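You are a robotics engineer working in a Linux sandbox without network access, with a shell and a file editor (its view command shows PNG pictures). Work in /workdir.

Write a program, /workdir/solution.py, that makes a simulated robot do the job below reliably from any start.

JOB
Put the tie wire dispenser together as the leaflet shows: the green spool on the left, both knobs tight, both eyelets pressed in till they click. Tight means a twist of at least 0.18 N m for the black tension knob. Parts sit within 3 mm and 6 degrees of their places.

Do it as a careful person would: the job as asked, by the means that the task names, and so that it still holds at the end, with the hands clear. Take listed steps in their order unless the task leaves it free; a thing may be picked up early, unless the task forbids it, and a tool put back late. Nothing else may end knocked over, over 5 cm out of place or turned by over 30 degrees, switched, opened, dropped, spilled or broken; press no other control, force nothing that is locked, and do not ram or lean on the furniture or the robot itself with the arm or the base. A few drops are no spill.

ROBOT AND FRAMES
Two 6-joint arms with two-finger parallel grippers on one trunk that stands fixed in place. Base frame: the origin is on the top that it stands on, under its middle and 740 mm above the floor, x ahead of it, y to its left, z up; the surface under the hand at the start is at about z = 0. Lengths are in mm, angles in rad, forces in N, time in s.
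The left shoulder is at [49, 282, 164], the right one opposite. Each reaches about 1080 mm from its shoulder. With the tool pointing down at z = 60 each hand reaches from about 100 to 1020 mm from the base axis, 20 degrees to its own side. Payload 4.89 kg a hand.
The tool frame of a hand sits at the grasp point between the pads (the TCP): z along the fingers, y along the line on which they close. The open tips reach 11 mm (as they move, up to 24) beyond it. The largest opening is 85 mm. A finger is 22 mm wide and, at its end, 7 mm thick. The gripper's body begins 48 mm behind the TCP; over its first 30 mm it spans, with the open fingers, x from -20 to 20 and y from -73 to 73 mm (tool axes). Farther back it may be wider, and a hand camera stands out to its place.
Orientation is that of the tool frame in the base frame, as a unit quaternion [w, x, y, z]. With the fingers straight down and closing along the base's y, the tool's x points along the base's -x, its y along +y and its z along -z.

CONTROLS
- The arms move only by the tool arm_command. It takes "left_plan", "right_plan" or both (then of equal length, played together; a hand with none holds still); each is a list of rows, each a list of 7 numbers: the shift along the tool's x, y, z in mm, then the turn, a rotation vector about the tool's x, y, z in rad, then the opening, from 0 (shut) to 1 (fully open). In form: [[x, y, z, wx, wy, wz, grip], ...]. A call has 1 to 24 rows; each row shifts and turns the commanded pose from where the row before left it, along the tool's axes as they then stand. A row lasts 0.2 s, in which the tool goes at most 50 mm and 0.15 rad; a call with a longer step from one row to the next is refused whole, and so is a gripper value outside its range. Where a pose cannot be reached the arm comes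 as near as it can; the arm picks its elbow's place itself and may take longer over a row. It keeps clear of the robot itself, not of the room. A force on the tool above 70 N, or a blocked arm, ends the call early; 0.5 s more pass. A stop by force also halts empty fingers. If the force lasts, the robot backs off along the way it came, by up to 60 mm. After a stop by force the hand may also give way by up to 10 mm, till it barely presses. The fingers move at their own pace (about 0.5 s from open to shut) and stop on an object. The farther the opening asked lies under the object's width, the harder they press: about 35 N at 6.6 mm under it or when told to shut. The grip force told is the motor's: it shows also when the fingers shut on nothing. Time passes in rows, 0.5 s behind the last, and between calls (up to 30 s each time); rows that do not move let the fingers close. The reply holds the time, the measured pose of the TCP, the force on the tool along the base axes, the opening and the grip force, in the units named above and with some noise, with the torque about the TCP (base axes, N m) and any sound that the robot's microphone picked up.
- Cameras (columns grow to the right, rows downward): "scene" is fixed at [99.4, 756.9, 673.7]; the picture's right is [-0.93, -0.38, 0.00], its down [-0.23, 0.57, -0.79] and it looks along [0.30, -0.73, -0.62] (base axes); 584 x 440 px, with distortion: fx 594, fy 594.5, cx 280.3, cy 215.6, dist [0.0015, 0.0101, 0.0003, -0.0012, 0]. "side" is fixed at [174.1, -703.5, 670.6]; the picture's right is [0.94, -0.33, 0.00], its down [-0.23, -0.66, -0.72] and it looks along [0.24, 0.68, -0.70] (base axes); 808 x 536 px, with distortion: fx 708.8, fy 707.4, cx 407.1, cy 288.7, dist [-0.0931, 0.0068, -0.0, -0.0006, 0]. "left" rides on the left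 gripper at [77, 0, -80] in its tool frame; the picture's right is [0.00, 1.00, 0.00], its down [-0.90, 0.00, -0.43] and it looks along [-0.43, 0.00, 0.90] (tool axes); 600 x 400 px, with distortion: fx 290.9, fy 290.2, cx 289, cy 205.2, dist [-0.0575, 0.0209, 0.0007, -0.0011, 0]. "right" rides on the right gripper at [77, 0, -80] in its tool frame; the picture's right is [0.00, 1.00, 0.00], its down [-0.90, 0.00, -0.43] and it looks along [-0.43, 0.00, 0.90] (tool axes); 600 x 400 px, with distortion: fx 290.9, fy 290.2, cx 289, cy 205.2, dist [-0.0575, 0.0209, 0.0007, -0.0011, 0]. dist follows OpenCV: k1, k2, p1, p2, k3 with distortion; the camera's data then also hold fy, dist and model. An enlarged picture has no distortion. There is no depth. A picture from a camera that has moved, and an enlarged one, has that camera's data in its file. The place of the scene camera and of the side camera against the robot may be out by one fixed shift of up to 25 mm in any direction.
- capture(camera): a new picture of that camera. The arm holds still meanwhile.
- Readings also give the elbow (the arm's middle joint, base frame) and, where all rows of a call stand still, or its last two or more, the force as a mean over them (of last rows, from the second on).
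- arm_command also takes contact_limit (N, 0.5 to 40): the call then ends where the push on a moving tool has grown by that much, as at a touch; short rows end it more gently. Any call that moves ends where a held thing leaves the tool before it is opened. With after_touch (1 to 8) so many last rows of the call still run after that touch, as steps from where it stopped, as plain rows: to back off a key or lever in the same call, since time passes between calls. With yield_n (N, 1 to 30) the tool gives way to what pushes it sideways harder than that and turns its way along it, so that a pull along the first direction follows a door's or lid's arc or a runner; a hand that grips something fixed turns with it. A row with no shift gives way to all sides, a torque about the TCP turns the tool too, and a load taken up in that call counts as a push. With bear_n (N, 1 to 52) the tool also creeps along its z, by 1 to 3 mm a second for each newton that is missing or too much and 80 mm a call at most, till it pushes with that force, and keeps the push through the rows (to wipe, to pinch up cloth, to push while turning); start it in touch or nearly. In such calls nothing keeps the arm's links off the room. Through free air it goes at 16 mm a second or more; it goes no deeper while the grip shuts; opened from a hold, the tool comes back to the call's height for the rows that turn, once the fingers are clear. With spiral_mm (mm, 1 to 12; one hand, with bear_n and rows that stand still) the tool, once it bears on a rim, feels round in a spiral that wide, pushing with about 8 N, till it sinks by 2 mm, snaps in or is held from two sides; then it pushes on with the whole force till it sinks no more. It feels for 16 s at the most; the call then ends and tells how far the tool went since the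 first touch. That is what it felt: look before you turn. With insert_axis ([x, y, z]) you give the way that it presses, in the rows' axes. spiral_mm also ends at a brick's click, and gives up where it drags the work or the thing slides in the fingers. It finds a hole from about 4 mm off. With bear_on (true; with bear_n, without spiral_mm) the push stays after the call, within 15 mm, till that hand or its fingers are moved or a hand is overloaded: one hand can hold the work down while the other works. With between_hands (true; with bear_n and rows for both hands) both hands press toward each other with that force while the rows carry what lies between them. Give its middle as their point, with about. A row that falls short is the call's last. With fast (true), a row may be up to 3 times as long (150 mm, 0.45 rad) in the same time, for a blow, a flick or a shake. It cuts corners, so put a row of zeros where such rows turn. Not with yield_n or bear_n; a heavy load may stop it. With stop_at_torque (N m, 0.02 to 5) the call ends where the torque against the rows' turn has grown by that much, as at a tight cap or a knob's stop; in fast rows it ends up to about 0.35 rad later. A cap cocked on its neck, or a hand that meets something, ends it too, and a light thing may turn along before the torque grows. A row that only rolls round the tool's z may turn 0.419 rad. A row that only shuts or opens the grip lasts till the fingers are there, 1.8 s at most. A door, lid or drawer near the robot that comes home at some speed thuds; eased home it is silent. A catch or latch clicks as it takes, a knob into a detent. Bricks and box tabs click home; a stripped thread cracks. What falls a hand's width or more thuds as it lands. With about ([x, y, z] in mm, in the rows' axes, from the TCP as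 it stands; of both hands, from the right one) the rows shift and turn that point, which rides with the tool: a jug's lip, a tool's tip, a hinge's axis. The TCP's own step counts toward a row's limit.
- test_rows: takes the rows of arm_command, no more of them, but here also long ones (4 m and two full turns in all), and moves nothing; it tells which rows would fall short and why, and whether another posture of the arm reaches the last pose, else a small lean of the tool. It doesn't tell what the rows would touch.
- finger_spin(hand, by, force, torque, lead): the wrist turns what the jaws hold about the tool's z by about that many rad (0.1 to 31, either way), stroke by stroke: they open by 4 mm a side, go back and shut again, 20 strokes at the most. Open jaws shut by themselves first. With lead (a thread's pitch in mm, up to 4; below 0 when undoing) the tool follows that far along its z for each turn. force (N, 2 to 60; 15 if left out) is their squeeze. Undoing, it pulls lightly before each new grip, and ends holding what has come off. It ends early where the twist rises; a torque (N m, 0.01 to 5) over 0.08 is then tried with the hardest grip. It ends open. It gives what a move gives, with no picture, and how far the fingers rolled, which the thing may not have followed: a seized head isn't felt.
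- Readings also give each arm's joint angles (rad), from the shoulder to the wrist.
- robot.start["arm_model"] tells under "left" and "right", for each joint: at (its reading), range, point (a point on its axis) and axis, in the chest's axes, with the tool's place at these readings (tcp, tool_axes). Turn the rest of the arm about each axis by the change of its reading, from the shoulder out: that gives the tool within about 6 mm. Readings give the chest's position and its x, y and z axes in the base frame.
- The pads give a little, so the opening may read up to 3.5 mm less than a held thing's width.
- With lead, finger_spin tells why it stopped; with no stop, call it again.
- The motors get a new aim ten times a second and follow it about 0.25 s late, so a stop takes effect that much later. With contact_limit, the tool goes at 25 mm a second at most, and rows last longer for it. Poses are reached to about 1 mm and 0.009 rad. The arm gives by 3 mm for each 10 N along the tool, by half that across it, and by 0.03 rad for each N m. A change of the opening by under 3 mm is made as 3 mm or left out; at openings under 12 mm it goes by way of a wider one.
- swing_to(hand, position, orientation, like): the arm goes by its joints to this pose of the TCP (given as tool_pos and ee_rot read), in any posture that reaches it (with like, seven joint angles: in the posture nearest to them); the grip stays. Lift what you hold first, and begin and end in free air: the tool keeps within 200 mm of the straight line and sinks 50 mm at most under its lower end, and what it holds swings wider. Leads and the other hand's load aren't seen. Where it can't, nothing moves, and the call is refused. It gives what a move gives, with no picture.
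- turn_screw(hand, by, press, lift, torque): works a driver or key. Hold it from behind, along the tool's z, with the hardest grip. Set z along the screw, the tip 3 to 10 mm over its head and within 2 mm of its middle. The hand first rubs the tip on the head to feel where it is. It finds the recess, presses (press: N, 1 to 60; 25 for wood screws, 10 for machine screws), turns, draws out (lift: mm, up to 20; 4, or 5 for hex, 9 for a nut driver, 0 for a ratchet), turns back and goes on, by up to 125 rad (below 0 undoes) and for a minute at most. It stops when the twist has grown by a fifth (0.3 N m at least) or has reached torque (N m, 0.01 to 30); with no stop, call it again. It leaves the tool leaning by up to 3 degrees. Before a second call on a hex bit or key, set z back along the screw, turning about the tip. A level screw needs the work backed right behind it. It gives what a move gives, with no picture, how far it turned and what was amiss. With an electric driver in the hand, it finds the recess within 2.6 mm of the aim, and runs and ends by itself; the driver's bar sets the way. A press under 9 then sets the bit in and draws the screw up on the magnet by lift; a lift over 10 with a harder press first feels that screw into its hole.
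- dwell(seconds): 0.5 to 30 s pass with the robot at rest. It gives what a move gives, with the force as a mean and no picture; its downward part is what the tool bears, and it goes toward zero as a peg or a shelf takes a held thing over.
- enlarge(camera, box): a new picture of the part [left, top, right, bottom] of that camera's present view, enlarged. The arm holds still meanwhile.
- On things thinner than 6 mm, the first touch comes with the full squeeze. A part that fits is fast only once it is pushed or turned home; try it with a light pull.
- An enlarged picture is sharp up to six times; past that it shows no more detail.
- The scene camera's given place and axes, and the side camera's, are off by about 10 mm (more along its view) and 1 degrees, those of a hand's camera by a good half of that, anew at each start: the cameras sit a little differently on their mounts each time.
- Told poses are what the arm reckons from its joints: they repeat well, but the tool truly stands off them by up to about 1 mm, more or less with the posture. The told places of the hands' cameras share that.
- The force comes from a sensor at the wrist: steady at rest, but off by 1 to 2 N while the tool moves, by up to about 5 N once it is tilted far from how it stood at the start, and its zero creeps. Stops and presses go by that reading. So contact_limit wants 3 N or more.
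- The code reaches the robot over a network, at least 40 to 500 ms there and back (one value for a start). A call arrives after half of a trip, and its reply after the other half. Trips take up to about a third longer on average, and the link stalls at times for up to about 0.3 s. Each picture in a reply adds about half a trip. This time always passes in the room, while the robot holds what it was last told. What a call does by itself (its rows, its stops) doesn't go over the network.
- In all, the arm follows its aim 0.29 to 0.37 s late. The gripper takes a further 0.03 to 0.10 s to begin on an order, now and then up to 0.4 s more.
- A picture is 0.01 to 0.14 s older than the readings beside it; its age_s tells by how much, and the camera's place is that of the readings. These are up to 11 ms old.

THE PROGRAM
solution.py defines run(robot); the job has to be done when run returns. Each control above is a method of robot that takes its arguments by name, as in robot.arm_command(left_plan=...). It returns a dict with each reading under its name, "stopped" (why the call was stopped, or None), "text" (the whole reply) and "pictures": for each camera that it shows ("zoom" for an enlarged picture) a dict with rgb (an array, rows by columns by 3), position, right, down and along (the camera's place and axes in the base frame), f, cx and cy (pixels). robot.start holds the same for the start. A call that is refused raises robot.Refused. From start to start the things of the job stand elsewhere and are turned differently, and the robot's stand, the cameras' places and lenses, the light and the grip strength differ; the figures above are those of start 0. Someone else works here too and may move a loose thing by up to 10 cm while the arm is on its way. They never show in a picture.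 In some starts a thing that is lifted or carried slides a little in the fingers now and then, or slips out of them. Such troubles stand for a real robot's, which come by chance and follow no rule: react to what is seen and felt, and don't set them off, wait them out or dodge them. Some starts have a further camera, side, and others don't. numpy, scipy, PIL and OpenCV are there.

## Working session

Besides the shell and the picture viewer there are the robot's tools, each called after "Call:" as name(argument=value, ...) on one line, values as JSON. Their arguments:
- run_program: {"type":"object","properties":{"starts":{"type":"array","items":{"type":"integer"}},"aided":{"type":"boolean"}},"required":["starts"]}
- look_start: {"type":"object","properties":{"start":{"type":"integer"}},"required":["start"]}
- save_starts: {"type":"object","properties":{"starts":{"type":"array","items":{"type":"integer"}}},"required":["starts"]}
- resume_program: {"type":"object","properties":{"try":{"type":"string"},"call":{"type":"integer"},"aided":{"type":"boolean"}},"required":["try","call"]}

Start 0 reads:
time: 0.0
left_tool_pos: [501.5, 251.1, 346.3]
left_ee_rot: [-0.001, 0.0, 1.0, 0.0]
left_ft_force: [0.0, 0.0, 0.0]
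left_ft_torque: [0.0, 0.0, 0.0]
left_grip_width: 85.2
left_grip_force: 0.1
left_joint angles: [0.079, -0.091, 0.0, 1.658, 1.566, 1.571, 0.079]
left_elbow: [20.9, 416.0, 586.8]
right_tool_pos: [520.3, -209.9, 274.4]
right_ee_rot: [0.0, -0.001, 1.0, 0.0]
right_ft_force: [0.0, 0.0, 0.0]
right_ft_torque: [0.0, 0.0, 0.0]
right_grip_width: 85.2
right_grip_force: 0.0
right_joint angles: [0.161, 0.007, 0.0, 1.751, 1.758, 1.571, 0.159]
right_elbow: [62.0, -412.9, 588.9]
chest position: [-0.0, 0.0, 164.1]
chest axes: [[1.0, 0.0, 0.0], [0.0, 1.0, 0.0], [0.0, 0.0, 1.0]]
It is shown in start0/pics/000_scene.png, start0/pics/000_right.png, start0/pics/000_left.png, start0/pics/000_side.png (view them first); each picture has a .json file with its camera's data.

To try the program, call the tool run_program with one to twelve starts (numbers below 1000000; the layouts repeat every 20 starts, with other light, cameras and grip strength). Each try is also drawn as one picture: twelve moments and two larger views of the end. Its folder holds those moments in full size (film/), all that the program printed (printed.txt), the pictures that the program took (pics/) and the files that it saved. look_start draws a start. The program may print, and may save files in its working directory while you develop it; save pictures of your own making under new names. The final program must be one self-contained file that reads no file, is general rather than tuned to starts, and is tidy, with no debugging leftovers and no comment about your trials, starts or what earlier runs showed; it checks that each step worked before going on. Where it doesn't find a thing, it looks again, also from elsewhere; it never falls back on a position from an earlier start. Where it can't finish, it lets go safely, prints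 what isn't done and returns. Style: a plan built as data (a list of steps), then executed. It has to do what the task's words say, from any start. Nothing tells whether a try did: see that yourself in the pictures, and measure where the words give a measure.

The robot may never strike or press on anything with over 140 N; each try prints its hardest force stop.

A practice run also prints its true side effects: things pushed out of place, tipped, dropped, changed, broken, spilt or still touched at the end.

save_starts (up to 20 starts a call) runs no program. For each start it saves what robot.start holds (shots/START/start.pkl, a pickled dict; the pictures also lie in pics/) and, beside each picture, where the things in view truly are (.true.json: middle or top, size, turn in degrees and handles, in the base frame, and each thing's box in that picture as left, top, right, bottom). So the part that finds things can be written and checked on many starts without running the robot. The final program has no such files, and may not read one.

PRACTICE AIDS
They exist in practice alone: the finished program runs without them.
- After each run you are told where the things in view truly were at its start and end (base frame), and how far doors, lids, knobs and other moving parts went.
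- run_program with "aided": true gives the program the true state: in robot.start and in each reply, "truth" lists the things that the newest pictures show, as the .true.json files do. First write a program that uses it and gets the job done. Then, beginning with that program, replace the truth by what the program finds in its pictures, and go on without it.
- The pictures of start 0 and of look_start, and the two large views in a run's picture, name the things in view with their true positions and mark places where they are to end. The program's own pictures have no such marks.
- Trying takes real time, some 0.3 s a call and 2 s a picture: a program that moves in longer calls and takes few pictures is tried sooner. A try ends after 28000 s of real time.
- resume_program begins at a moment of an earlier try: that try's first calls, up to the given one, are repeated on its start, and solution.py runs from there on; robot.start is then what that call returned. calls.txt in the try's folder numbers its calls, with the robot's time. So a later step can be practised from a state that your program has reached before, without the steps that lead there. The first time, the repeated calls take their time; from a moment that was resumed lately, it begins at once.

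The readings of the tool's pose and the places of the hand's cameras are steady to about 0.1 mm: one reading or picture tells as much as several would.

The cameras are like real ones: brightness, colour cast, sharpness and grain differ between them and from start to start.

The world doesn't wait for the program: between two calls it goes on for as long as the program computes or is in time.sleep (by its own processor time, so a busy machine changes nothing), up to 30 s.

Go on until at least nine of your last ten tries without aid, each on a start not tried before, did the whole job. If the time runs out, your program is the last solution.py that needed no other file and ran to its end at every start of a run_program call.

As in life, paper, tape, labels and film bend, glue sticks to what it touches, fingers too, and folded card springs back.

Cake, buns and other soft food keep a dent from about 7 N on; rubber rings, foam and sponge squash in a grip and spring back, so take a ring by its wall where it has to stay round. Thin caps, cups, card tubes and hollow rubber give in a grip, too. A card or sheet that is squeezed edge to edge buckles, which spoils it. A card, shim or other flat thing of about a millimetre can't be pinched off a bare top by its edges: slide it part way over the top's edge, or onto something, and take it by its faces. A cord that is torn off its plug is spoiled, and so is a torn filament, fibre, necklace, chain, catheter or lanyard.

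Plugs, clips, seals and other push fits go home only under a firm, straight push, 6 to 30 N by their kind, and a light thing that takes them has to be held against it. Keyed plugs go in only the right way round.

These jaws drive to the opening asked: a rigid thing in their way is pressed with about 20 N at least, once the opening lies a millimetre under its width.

```bash
cd /workdir; ls -laR . | head -50; cat start0/pics/*.json
```

```text
.:
total 16
drwxr-xr-x  4 agent agent 4096 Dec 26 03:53 .
drwxr-xr-x 22 root  root  4096 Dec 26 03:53 ..
drwxr-xr-x  2 agent agent 4096 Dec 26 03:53 pics
drwxr-xr-x  3 agent agent 4096 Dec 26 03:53 start0

./pics:
total 8
drwxr-xr-x 2 agent agent 4096 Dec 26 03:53 .
drwxr-xr-x 4 agent agent 4096 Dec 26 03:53 ..

./start0:
total 12
drwxr-xr-x 3 agent agent 4096 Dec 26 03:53 .
drwxr-xr-x 4 agent agent 4096 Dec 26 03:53 ..
drwxr-xr-x 2 agent agent 4096 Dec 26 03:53 pics

./start0/pics:
total 1668
drwxr-xr-x 2 agent agent   4096 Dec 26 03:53 .
drwxr-xr-x 3 agent agent   4096 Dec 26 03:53 ..
-rw-r--r-- 1 agent agent    273 Jan  1  1970 000_left.json
-rw-r--r-- 1 agent agent 333011 Jan  1  1970 000_left.png
-rw-r--r-- 1 agent agent    270 Jan  1  1970 000_right.json
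-rw-r--r-- 1 agent agent 336637 Jan  1  1970 000_right.png
-rw-r--r-- 1 agent agent    269 Jan  1  1970 000_scene.json
-rw-r--r-- 1 agent agent 413537 Jan  1  1970 000_scene.png
-rw-r--r-- 1 agent agent    272 Jan  1  1970 000_side.json
-rw-r--r-- 1 agent agent 592064 Jan  1  1970 000_side.png
{"position": [423.9, 251.5, 426.2], "right": [0.0012, 1.0, -0.0003], "down": [0.9026, -0.0009, 0.4307], "along": [0.4307, -0.0007, -0.9026], "f": 290.9, "cx": 289.0, "cy": 205.2, "fy": 290.2, "dist": [-0.0575, 0.0209, 0.0007, -0.0011, 0], "model": "radial", "age_s": 0.028}{"position": [443.1, -210.0, 354.4], "right": [-0.0006, 1.0, -0.0003], "down": [0.9017, 0.0006, 0.4324], "along": [0.4324, 0.0, -0.9017], "f": 290.9, "cx": 289.0, "cy": 205.2, "fy": 290.2, "dist": [-0.0575, 0.0209, 0.0007, -0.0011, 0], "model": "radial", "age_s": 0.036}{"position": [99.4, 756.9, 673.7], "right": [-0.9255, -0.3787, 0.0], "down": [-0.2337, 0.571, -0.787], "along": [0.298, -0.7284, -0.617], "f": 594.0, "cx": 280.3, "cy": 215.6, "fy": 594.5, "dist": [0.0015, 0.0101, 0.0003, -0.0012, 0], "model": "radial", "age_s": 0.061}{"position": [174.1, -703.5, 670.6], "right": [0.945, -0.3272, 0.0], "down": [-0.2274, -0.6568, -0.7189], "along": [0.2352, 0.6793, -0.6951], "f": 708.8, "cx": 407.1, "cy": 288.7, "fy": 707.4, "dist": [-0.0931, 0.0068, -0.0, -0.0006, 0], "model": "radial", "age_s": 0.105}
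```

View /workdir/start0/pics/000_scene.png

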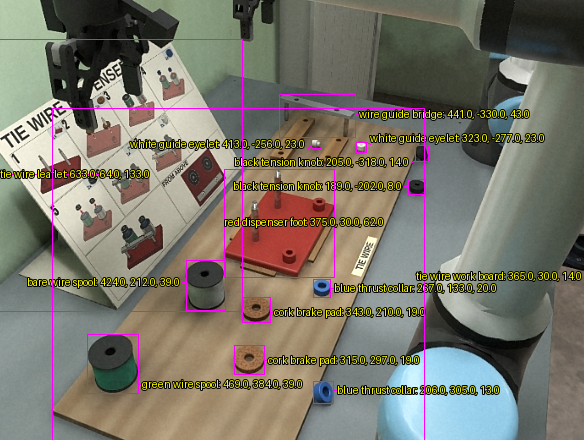

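View /workdir/start0/pics/000_side.png

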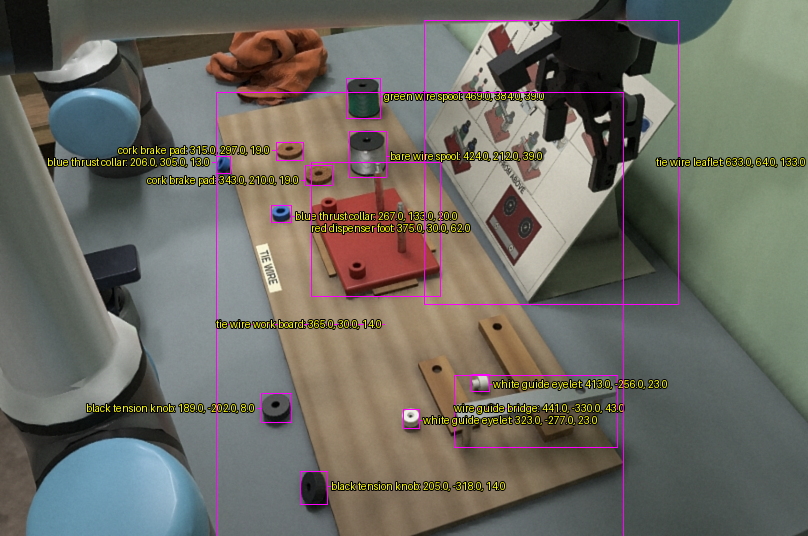

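View /workdir/start0/pics/000_left.png

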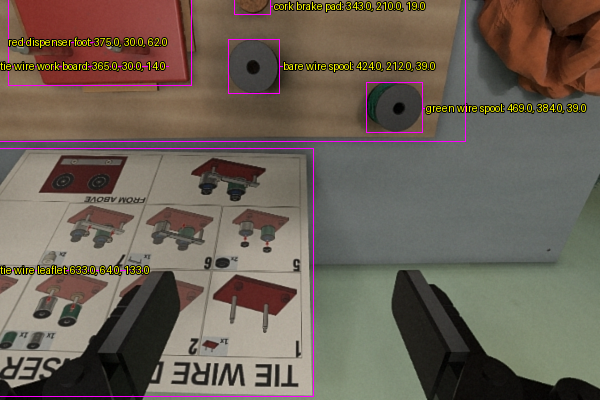

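View /workdir/start0/pics/000_right.png

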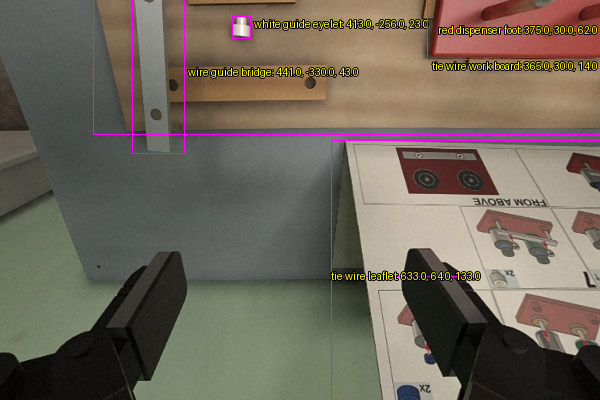

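Call:
save_starts(starts=[0,1,2,3,4,5,6,7,8,9,10,11,12,13,14,15,16,17,18,19])

```text
shots/0: start.pkl, pics/000_scene.true.json, pics/000_right.true.json, pics/000_left.true.json, pics/000_side.true.json
shots/1: start.pkl, pics/000_scene.true.json, pics/000_right.true.json, pics/000_left.true.json, pics/000_side.true.json
shots/2: start.pkl, pics/000_scene.true.json, pics/000_right.true.json, pics/000_left.true.json, pics/000_side.true.json
shots/3: start.pkl, pics/000_scene.true.json, pics/000_right.true.json, pics/000_left.true.json, pics/000_side.true.json
shots/4: start.pkl, pics/000_scene.true.json, pics/000_right.true.json, pics/000_left.true.json, pics/000_side.true.json
shots/5: start.pkl, pics/000_scene.true.json, pics/000_right.true.json, pics/000_left.true.json, pics/000_side.true.json
shots/6: start.pkl, pics/000_scene.true.json, pics/000_right.true.json, pics/000_left.true.json, pics/000_side.true.json
shots/7: start.pkl, pics/000_scene.true.json, pics/000_right.true.json, pics/000_left.true.json, pics/000_side.true.json
shots/8: start.pkl, pics/000_scene.true.json, pics/000_right.true.json, pics/000_left.true.json, pics/000_side.true.json
shots/9: start.pkl, pics/000_scene.true.json, pics/000_right.true.json, pics/000_left.true.json, pics/000_side.true.json
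shots/10: start.pkl, pics/000_scene.true.json, pics/000_right.true.json, pics/000_left.true.json, pics/000_side.true.json
shots/11: start.pkl, pics/000_scene.true.json, pics/000_right.true.json, pics/000_left.true.json, pics/000_side.true.json
shots/12: start.pkl, pics/000_scene.true.json, pics/000_right.true.json, pics/000_left.true.json, pics/000_side.true.json
shots/13: start.pkl, pics/000_scene.true.json, pics/000_right.true.json, pics/000_left.true.json, pics/000_side.true.json
shots/14: start.pkl, pics/000_scene.true.json, pics/000_right.true.json, pics/000_left.true.json, pics/000_side.true.json
shots/15: start.pkl, pics/000_scene.true.json, pics/000_right.true.json, pics/000_left.true.json, pics/000_side.true.json
shots/16: start.pkl, pics/000_scene.true.json, pics/000_right.true.json, pics/000_left.true.json, pics/000_side.true.json
shots/17: start.pkl, pics/000_scene.true.json, pics/000_right.true.json, pics/000_left.true.json, pics/000_side.true.json
shots/18: start.pkl, pics/000_scene.true.json, pics/000_right.true.json, pics/000_left.true.json, pics/000_side.true.json
shots/19: start.pkl, pics/000_scene.true.json, pics/000_right.true.json, pics/000_left.true.json, pics/000_side.true.json
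```

```bash
cd /workdir; nproc; free -g; python3 -c "import cv2, numpy, scipy; print(cv2.__version__, numpy.__version__, scipy.__version__)"; python3 --version; pip list 2>/dev/null | head -50
```

```text
2
               total        used        free      shared  buff/cache   available
Mem:               3           0           3           0           0           3
Swap:              0           0           0
4.12.0 2.3.5 1.16.1
Python 3.13.15
```

```bash
cd /workdir; ls -R shots/0 shots/1; python3 -c "
import pickle, json
s=pickle.load(open('shots/0/start.pkl','rb'))
for k,v in s.items():
    if k=='pictures':
        for c,p in v.items():
            print(c,{a:(b.shape if a=='rgb' else b) for a,b in p.items()})
    else: print(k,':',v)
"; cat shots/0/pics/000_scene.true.json
```

```text
shots/0:
pics
start.pkl

shots/0/pics:
000_left.json
000_left.png
000_left.true.json
000_right.json
000_right.png
000_right.true.json
000_scene.json
000_scene.png
000_scene.true.json
000_side.json
000_side.png
000_side.true.json

shots/1:
pics
start.pkl

shots/1/pics:
000_left.json
000_left.png
000_left.true.json
000_right.json
000_right.png
000_right.true.json
000_scene.json
000_scene.png
000_scene.true.json
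000_side.json
000_side.png
000_side.true.json
stopped : None
text : time: 0.0
left_tool_pos: [501.5, 251.1, 346.3]
left_ee_rot: [-0.001, 0.0, 1.0, 0.0]
left_ft_force: [0.0, 0.0, 0.0]
left_ft_torque: [0.0, 0.0, 0.0]
left_grip_width: 85.2
left_grip_force: 0.1
left_joint angles: [0.079, -0.091, 0.0, 1.658, 1.566, 1.571, 0.079]
left_elbow: [20.9, 416.0, 586.8]
right_tool_pos: [520.3, -209.9, 274.4]
right_ee_rot: [0.0, -0.001, 1.0, 0.0]
right_ft_force: [0.0, 0.0, 0.0]
right_ft_torque: [0.0, 0.0, 0.0]
right_grip_width: 85.2
right_grip_force: 0.0
right_joint angles: [0.161, 0.007, 0.0, 1.751, 1.758, 1.571, 0.159]
right_elbow: [62.0, -412.9, 588.9]
chest position: [-0.0, 0.0, 164.1]
chest axes: [[1.0, 0.0, 0.0], [0.0, 1.0, 0.0], [0.0, 0.0, 1.0]]
time : 0.0
left_tool_pos : [501.5, 251.1, 346.3]
left_ee_rot : [-0.001, 0.0, 1.0, 0.0]
left_ft_force : [0.0, 0.0, 0.0]
left_ft_torque : [0.0, 0.0, 0.0]
left_grip_width : 85.2
left_grip_force : 0.1
left_joint angles : [0.079, -0.091, 0.0, 1.658, 1.566, 1.571, 0.079]
left_elbow : [20.9, 416.0, 586.8]
right_tool_pos : [520.3, -209.9, 274.4]
right_ee_rot : [0.0, -0.001, 1.0, 0.0]
right_ft_force : [0.0, 0.0, 0.0]
right_ft_torque : [0.0, 0.0, 0.0]
right_grip_width : 85.2
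right_grip_force : 0.0
right_joint angles : [0.161, 0.007, 0.0, 1.751, 1.758, 1.571, 0.159]
right_elbow : [62.0, -412.9, 588.9]
chest position : [-0.0, 0.0, 164.1]
chest axes : [[1.0, 0.0, 0.0], [0.0, 1.0, 0.0], [0.0, 0.0, 1.0]]
scene {'position': array([ 99.4, 756.9, 673.7]), 'right': array([-0.9255, -0.3787,  0.    ]), 'down': array([-0.2337,  0.571 , -0.787 ]), 'along': array([ 0.298 , -0.7284, -0.617 ]), 'f': 594.0, 'cx': 280.3, 'cy': 215.6, 'fy': 594.5, 'dist': array([ 0.0015,  0.0101,  0.0003, -0.0012,  0.    ]), 'model': 'radial', 'age_s': 0.061, 'rgb': (440, 584, 3)}
right {'position': array([ 443.1, -210. ,  354.4]), 'right': array([-6.e-04,  1.e+00, -3.e-04]), 'down': array([9.017e-01, 6.000e-04, 4.324e-01]), 'along': array([ 0.4324,  0.    , -0.9017]), 'f': 290.9, 'cx': 289.0, 'cy': 205.2, 'fy': 290.2, 'dist': array([-0.0575,  0.0209,  0.0007, -0.0011,  0.    ]), 'model': 'radial', 'age_s': 0.036, 'rgb': (400, 600, 3)}
left {'position': array([423.9, 251.5, 426.2]), 'right': array([ 1.2e-03,  1.0e+00, -3.0e-04]), 'down': array([ 9.026e-01, -9.000e-04,  4.307e-01]), 'along': array([ 4.307e-01, -7.000e-04, -9.026e-01]), 'f': 290.9, 'cx': 289.0, 'cy': 205.2, 'fy': 290.2, 'dist': array([-0.0575,  0.0209,  0.0007, -0.0011,  0.    ]), 'model': 'radial', 'age_s': 0.028, 'rgb': (400, 600, 3)}
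side {'position': array([ 174.1, -703.5,  670.6]), 'right': array([ 0.945 , -0.3272,  0.    ]), 'down': array([-0.2274, -0.6568, -0.7189]), 'along': array([ 0.2352,  0.6793, -0.6951]), 'f': 708.8, 'cx': 407.1, 'cy': 288.7, 'fy': 707.4, 'dist': array([-0.0931,  0.0068, -0.    , -0.0006,  0.    ]), 'model': 'radial', 'age_s': 0.105, 'rgb': (536, 808, 3)}
arm_model : {'left': {'at': [0.07802, -0.09076, 0.0, 1.65824, 1.56626, 1.57062, 0.07819], 'range': [[-2.96706, 2.96706], [-1.65806, 1.95477], [0.0, 0.0], [0.03491, 2.86234], [-1.15192, 4.76475], [-2.96706, 2.96706], [-3.05433, 3.05433]], 'point': [[60.0, 420.0, 0.0], [49.2, 282.4, 0.0], [49.2, 282.4, 0.0], [21.1, 416.0, 423.3], [411.9, 385.5, 424.6], [402.0, 258.9, 424.6], [501.6, 251.1, 324.4]], 'axis': [[0.0, 0.0, -1.0], [0.0779, 0.997, 0.0], [0.0, 0.0, 0.0], [0.0779, 0.997, 0.0], [-0.0779, -0.997, 0.0], [0.997, -0.0779, -0.0014], [0.0014, 0.0001, 1.0]], 'slides': [False, False, False, False, False, False, False], 'tcp': [501.4, 251.1, 182.4], 'tool_axes': [[-1.0, -0.0001, 0.0014], [-0.0001, 1.0, -0.0001], [-0.0014, -0.0001, -1.0]]}, 'right': {'at': [0.16074, 0.00681, 0.0, 1.75039, 1.75755, 1.57115, 0.15917], 'range': [[-2.96706, 2.96706], [-1.65806, 1.95477], [0.0, 0.0], [0.03491, 2.86234], [-1.15192, 4.76475], [-2.96706, 2.96706], [-3.05433, 3.05433]], 'point': [[60.0, -420.0, 0.0], [37.9, -283.8, 0.0], [37.9, -283.8, 0.0], [61.8, -412.6, 425.0], [442.0, -351.0, 352.3], [421.7, -225.6, 352.3], [520.4, -209.6, 252.4]], 'axis': [[0.0, 0.0, 1.0], [-0.1601, 0.9871, 0.0], [0.0, 0.0, 0.0], [-0.1601, 0.9871, 0.0], [0.1601, -0.9871, 0.0], [-0.9871, -0.1601, -0.0002], [0.0002, -0.0003, -1.0]], 'slides': [False, False, False, False, False, False, False], 'tcp': [520.4, -209.7, 110.3], 'tool_axes': [[-1.0, -0.0016, -0.0002], [-0.0016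, 1.0, -0.0003], [0.0002, -0.0003, -1.0]]}}
{"time_s": 0.0, "things": [{"name": "wire guide bridge", "centre": [441.0, -330.0, 43.0], "size": [168.0, 22.0, 58.0], "yaw": 173.0, "tilt": 0, "foot_top_z": [14.0, 72.0], "box": [279, 94, 355, 137]}, {"name": "cork brake pad", "centre": [343.0, 210.0, 19.0], "size": [42.0, 42.0, 9.0], "yaw": 18.0, "tilt": 0, "foot_top_z": [14.0, 23.0], "box": [242, 297, 270, 322]}, {"name": "green wire spool", "centre": [469.0, 384.0, 39.0], "size": [55.0, 54.0, 50.0], "yaw": 143.0, "tilt": 0, "foot_top_z": [14.0, 64.0], "box": [87, 334, 138, 393]}, {"name": "blue thrust collar", "centre": [206.0, 305.0, 13.0], "size": [26.0, 25.0, 12.0], "yaw": -90.0, "tilt": 47, "foot_top_z": [0.0, 26.0], "box": [313, 381, 333, 403]}, {"name": "cork brake pad", "centre": [315.0, 297.0, 19.0], "size": [42.0, 42.0, 9.0], "yaw": -16.0, "tilt": 0, "foot_top_z": [14.0, 23.0], "box": [234, 345, 264, 374]}, {"name": "bare wire spool", "centre": [424.0, 212.0, 39.0], "size": [55.0, 54.0, 50.0], "yaw": -23.0, "tilt": 0, "foot_top_z": [14.0, 64.0], "box": [186, 260, 225, 310]}, {"name": "blue thrust collar", "centre": [267.0, 133.0, 20.0], "size": [26.0, 25.0, 12.0], "yaw": 63.0, "tilt": 0, "foot_top_z": [14.0, 26.0], "box": [313, 279, 330, 297]}, {"name": "black tension knob", "centre": [189.0, -202.0, 8.0], "size": [32.0, 32.0, 16.0], "yaw": -110.0, "tilt": 0, "foot_top_z": [0.0, 16.0], "box": [408, 179, 425, 194]}, {"name": "white guide eyelet", "centre": [413.0, -256.0, 23.0], "size": [18.0, 17.0, 17.0], "yaw": -95.0, "tilt": 90, "foot_top_z": [11.0, 34.0], "box": [311, 139, 321, 148]}, {"name": "black tension knob", "centre": [205.0, -318.0, 14.0], "size": [32.0, 32.0, 16.0], "yaw": 121.0, "tilt": 57, "foot_top_z": [-9.0, 38.0], "box": [415, 145, 428, 161]}, {"name":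 "white guide eyelet", "centre": [323.0, -277.0, 23.0], "size": [18.0, 17.0, 17.0], "yaw": 83.0, "tilt": 0, "foot_top_z": [14.0, 31.0], "box": [356, 142, 366, 152]}, {"name": "tie wire leaflet", "centre": [633.0, 64.0, 133.0], "size": [420.0, 193.0, 265.0], "yaw": -92.0, "tilt": 0, "foot_top_z": [0.0, 265.0], "box": [-11, 39, 242, 311]}, {"name": "red dispenser foot", "centre": [375.0, 30.0, 62.0], "size": [190.0, 130.0, 95.0], "yaw": -90.0, "tilt": 0, "foot_top_z": [14.0, 109.0], "box": [224, 169, 334, 277]}, {"name": "tie wire work board", "centre": [365.0, 30.0, 14.0], "size": [860.0, 300.0, 28.0], "yaw": -90.0, "tilt": 0, "foot_top_z": [0.0, 28.0], "box": [52, 108, 424, 449]}]}
```

```bash
cd /workdir; cat > lst.py <<'E'
import json,glob,sys
for s in range(20):
    th={}
    for f in sorted(glob.glob(f'shots/{s}/pics/*.true.json')):
        for t in json.load(open(f))['things']:
            th.setdefault((t['name'],tuple(t['centre'])),(t,[]))[1].append(f.split('_')[-1][:2])
    print('--- start',s)
    for k in sorted(th):
        t,c=th[k]
        print(f"  {t['name']:24s}{str(t['centre']):26s}{str(t['size']):24s} yaw {t['yaw']:6} tilt {t['tilt']:3} {t['foot_top_z']} {c}", {a:b for a,b in t.items() if a not in('name','centre','size','yaw','tilt','foot_top_z','box')} or '')
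E
python3 lst.py | head -170
```

```text
--- start 0
  bare wire spool         [424.0, 212.0, 39.0]      [55.0, 54.0, 50.0]       yaw  -23.0 tilt   0 [14.0, 64.0] ['le', 'ri', 'sc', 'si'] 
  black tension knob      [189.0, -202.0, 8.0]      [32.0, 32.0, 16.0]       yaw -110.0 tilt   0 [0.0, 16.0] ['le', 'ri', 'sc', 'si'] 
  black tension knob      [205.0, -318.0, 14.0]     [32.0, 32.0, 16.0]       yaw  121.0 tilt  57 [-9.0, 38.0] ['le', 'ri', 'sc', 'si'] 
  blue thrust collar      [206.0, 305.0, 13.0]      [26.0, 25.0, 12.0]       yaw  -90.0 tilt  47 [0.0, 26.0] ['le', 'ri', 'sc', 'si'] 
  blue thrust collar      [267.0, 133.0, 20.0]      [26.0, 25.0, 12.0]       yaw   63.0 tilt   0 [14.0, 26.0] ['le', 'ri', 'sc', 'si'] 
  cork brake pad          [315.0, 297.0, 19.0]      [42.0, 42.0, 9.0]        yaw  -16.0 tilt   0 [14.0, 23.0] ['le', 'ri', 'sc', 'si'] 
  cork brake pad          [343.0, 210.0, 19.0]      [42.0, 42.0, 9.0]        yaw   18.0 tilt   0 [14.0, 23.0] ['le', 'ri', 'sc', 'si'] 
  green wire spool        [469.0, 384.0, 39.0]      [55.0, 54.0, 50.0]       yaw  143.0 tilt   0 [14.0, 64.0] ['le', 'ri', 'sc', 'si'] 
  red dispenser foot      [375.0, 30.0, 62.0]       [190.0, 130.0, 95.0]     yaw  -90.0 tilt   0 [14.0, 109.0] ['le', 'ri', 'sc', 'si'] 
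  tie wire leaflet        [633.0, 64.0, 133.0]      [420.0, 193.0, 265.0]    yaw  -92.0 tilt   0 [0.0, 265.0] ['le', 'ri', 'sc', 'si'] 
  tie wire work board     [365.0, 30.0, 14.0]       [860.0, 300.0, 28.0]     yaw  -90.0 tilt   0 [0.0, 28.0] ['le', 'ri', 'sc', 'si'] 
  white guide eyelet      [323.0, -277.0, 23.0]     [18.0, 17.0, 17.0]       yaw   83.0 tilt   0 [14.0, 31.0] ['le', 'ri', 'sc', 'si'] 
  white guide eyelet      [413.0, -256.0, 23.0]     [18.0, 17.0, 17.0]       yaw  -95.0 tilt  90 [11.0, 34.0] ['le', 'ri', 'sc', 'si'] 
  wire guide bridge       [441.0, -330.0, 43.0]     [168.0, 22.0, 58.0]      yaw  173.0 tilt   0 [14.0, 72.0] ['le', 'ri', 'sc', 'si'] 
--- start 1
  bare wire spool         [466.0, 230.0, 39.0]      [55.0, 54.0, 50.0]       yaw  -70.0 tilt   0 [14.0, 64.0] ['le', 'ri', 'sc', 'si'] 
  black tension knob      [262.0, -189.0, 22.0]     [32.0, 32.0, 16.0]       yaw  -34.0 tilt   0 [14.0, 30.0] ['le', 'ri', 'sc', 'si'] 
  black tension knob      [294.0, -266.0, 22.0]     [32.0, 32.0, 16.0]       yaw  151.0 tilt   0 [14.0, 30.0] ['le', 'ri', 'sc', 'si'] 
  blue thrust collar      [194.0, 170.0, 6.0]       [26.0, 25.0, 12.0]       yaw  -32.0 tilt   0 [0.0, 12.0] ['le', 'ri', 'sc', 'si'] 
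  blue thrust collar      [344.0, 410.0, 20.0]      [26.0, 25.0, 12.0]       yaw  -69.0 tilt   0 [14.0, 26.0] ['le', 'ri', 'sc', 'si'] 
  cork brake pad          [205.0, 300.0, 14.0]      [42.0, 42.0, 9.0]        yaw   60.0 tilt  28 [-4.0, 31.0] ['le', 'ri', 'sc', 'si'] 
  cork brake pad          [232.0, 35.0, 19.0]       [42.0, 42.0, 9.0]        yaw -111.0 tilt   0 [14.0, 23.0] ['le', 'ri', 'sc', 'si'] 
  green wire spool        [496.0, 434.0, 39.0]      [55.0, 54.0, 50.0]       yaw -180.0 tilt   0 [14.0, 64.0] ['le', 'ri', 'sc', 'si'] Traceback (most recent call last):
  File "/workdir/lst.py", line 10, in <module>
    print(f"  {t['name']:24s}{str(t['centre']):26s}{str(t['size']):24s} yaw {t['yaw']:6} tilt {t['tilt']:3} {t['foot_top_z']} {c}", {a:b for a,b in t.items() if a not in('name','centre','size','yaw','tilt','foot_top_z','box')} or '')
                                                        ~^^^^^^^^
KeyError: 'size'
```

```bash
cd /workdir; cat > solution.py <<'E'
import numpy as np
def run(robot):
    print([m for m in dir(robot) if not m.startswith('_')])
    r=robot.enlarge(camera='scene', box=[0,40,250,310])
    print(r['text']); print({k:v for k,v in r['pictures']['zoom'].items() if k!='rgb'}, r['pictures']['zoom']['rgb'].shape)
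    r=robot.enlarge(camera='scene', box=[215,160,345,285])
    r=robot.enlarge(camera='side', box=[400,300,640,460])
    r=robot.enlarge(camera='side', box=[290,160,460,310])
    # move left hand back and right to see leaflet
    r=robot.arm_command(left_plan=[[20,-40,0,0,0,0,1]]*5, right_plan=[[0,-20,0,0,0,0,1]]*5)
    print(r['text']); print(r.keys(), r['pictures'].keys())
    r=robot.enlarge(camera='left', box=[100,150,500,400])
    r=robot.enlarge(camera='scene', box=[0,40,250,310])
E
```

```text
(no output)
```

Call:
run_program(starts=[0], aided=true)

```text
start 0: the program ran to its end; ended at 3 s after 7 calls; force stops 0; side effects: none; picture: runs/002_start0/film.png
truly, at the start (base frame, mm): wire guide bridge middle [441.0, -330.0, 43.0], turned 173.0 degrees; cork brake pad middle [343.0, 210.0, 19.0], turned 18.0 degrees; green wire spool middle [469.0, 384.0, 39.0], turned 143.0 degrees; blue thrust collar middle [206.0, 305.0, 13.0], turned -90.0 degrees; cork brake pad middle [315.0, 297.0, 19.0], turned -16.0 degrees; bare wire spool middle [424.0, 212.0, 39.0], turned -23.0 degrees; blue thrust collar middle [267.0, 133.0, 20.0], turned 63.0 degrees; black tension knob middle [189.0, -202.0, 8.0], turned -110.0 degrees; white guide eyelet middle [413.0, -256.0, 23.0], turned -95.0 degrees; black tension knob middle [205.0, -318.0, 14.0], turned 121.0 degrees; white guide eyelet middle [323.0, -277.0, 23.0], turned 83.0 degrees; tie wire leaflet middle [633.0, 64.0, 133.0], turned -92.0 degrees; red dispenser foot middle [375.0, 30.0, 62.0], turned -90.0 degrees; tie wire work board middle [365.0, 30.0, 14.0], turned -90.0 degrees
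truly, at the end (base frame, mm): wire guide bridge middle [441.0, -330.0, 43.0], turned 173.0 degrees; cork brake pad middle [343.0, 210.0, 19.0], turned 18.0 degrees; green wire spool middle [469.0, 384.0, 39.0], turned 143.0 degrees; blue thrust collar middle [206.0, 305.0, 13.0], turned -90.0 degrees; cork brake pad middle [315.0, 297.0, 19.0], turned -16.0 degrees; bare wire spool middle [424.0, 212.0, 39.0], turned -23.0 degrees; blue thrust collar middle [267.0, 133.0, 20.0], turned 63.0 degrees; black tension knob middle [189.0, -202.0, 8.0], turned -110.0 degrees; white guide eyelet middle [413.0, -256.0, 23.0], turned -95.0 degrees; black tension knob middle [205.0, -318.0, 14.0], turned 121.0 degrees; white guide eyelet middle [323.0, -277.0, 23.0], turned 83.0 degrees; red dispenser foot middle [375.0, 30.0, 62.0], turned -90.0 degrees; tie wire work board middle [365.0, 30.0, 14.0], turned -90.0 degrees; tie wire leaflet middle [633.0, 64.0, 133.0], turned -92.0 degrees
['Refused', 'start']
1.64 times; it has an f, cx and cy of its own
{'position': array([ 99.4, 756.9, 673.7]), 'right': array([-0.9255, -0.3787,  0.    ]), 'down': array([-0.2337,  0.571 , -0.787 ]), 'along': array([ 0.298 , -0.7284, -0.617 ]), 'f': 975.1, 'cx': 504.4, 'cy': 287.9, 'age_s': 0.084} (443, 584, 3)
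time: 2.3
left_tool_pos: [401.1, 50.7, 346.4]
left_ee_rot: [0.0, 0.0, 1.0, 0.003]
left_ft_force: [0.4, 0.0, -0.3]
left_ft_torque: [-0.01, 0.09, 0.0]
left_grip_width: 85.2
left_grip_force: 0.1
left_joint angles: [0.557, -0.016, 0.0, 1.587, 1.569, 1.574, 0.557]
left_elbow: [50.9, 417.9, 588.9]
right_tool_pos: [520.3, -309.7, 274.1]
right_ee_rot: [0.0, -0.001, 1.0, 0.001]
right_ft_force: [0.0, -0.2, -0.2]
right_ft_torque: [0.02, 0.01, -0.01]
right_grip_width: 85.2
right_grip_force: 0.0
right_joint angles: [-0.052, -0.075, 0.0, 1.829, 1.756, 1.569, -0.054]
right_elbow: [28.9, -411.0, 588.1]
left joints allow a turn about the tool's z of: [3.491, -2.443]
right joints allow a turn about the tool's z of: [2.967, -2.967]
chest position: [-0.0, 0.0, 164.1]
chest axes: [[1.0, -0.0001, 0.0], [0.0001, 1.0, 0.0], [0.0, 0.0, 1.0]]
dict_keys(['stopped', 'text', 'time', 'left_tool_pos', 'left_ee_rot', 'left_ft_force', 'left_ft_torque', 'left_grip_width', 'left_grip_force', 'left_joint angles', 'left_elbow', 'right_tool_pos', 'right_ee_rot', 'right_ft_force', 'right_ft_torque', 'right_grip_width', 'right_grip_force', 'right_joint angles', 'right_elbow', "left joints allow a turn about the tool's z of", "right joints allow a turn about the tool's z of", 'chest position', 'chest axes', 'truth', 'pictures']) dict_keys([])
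```

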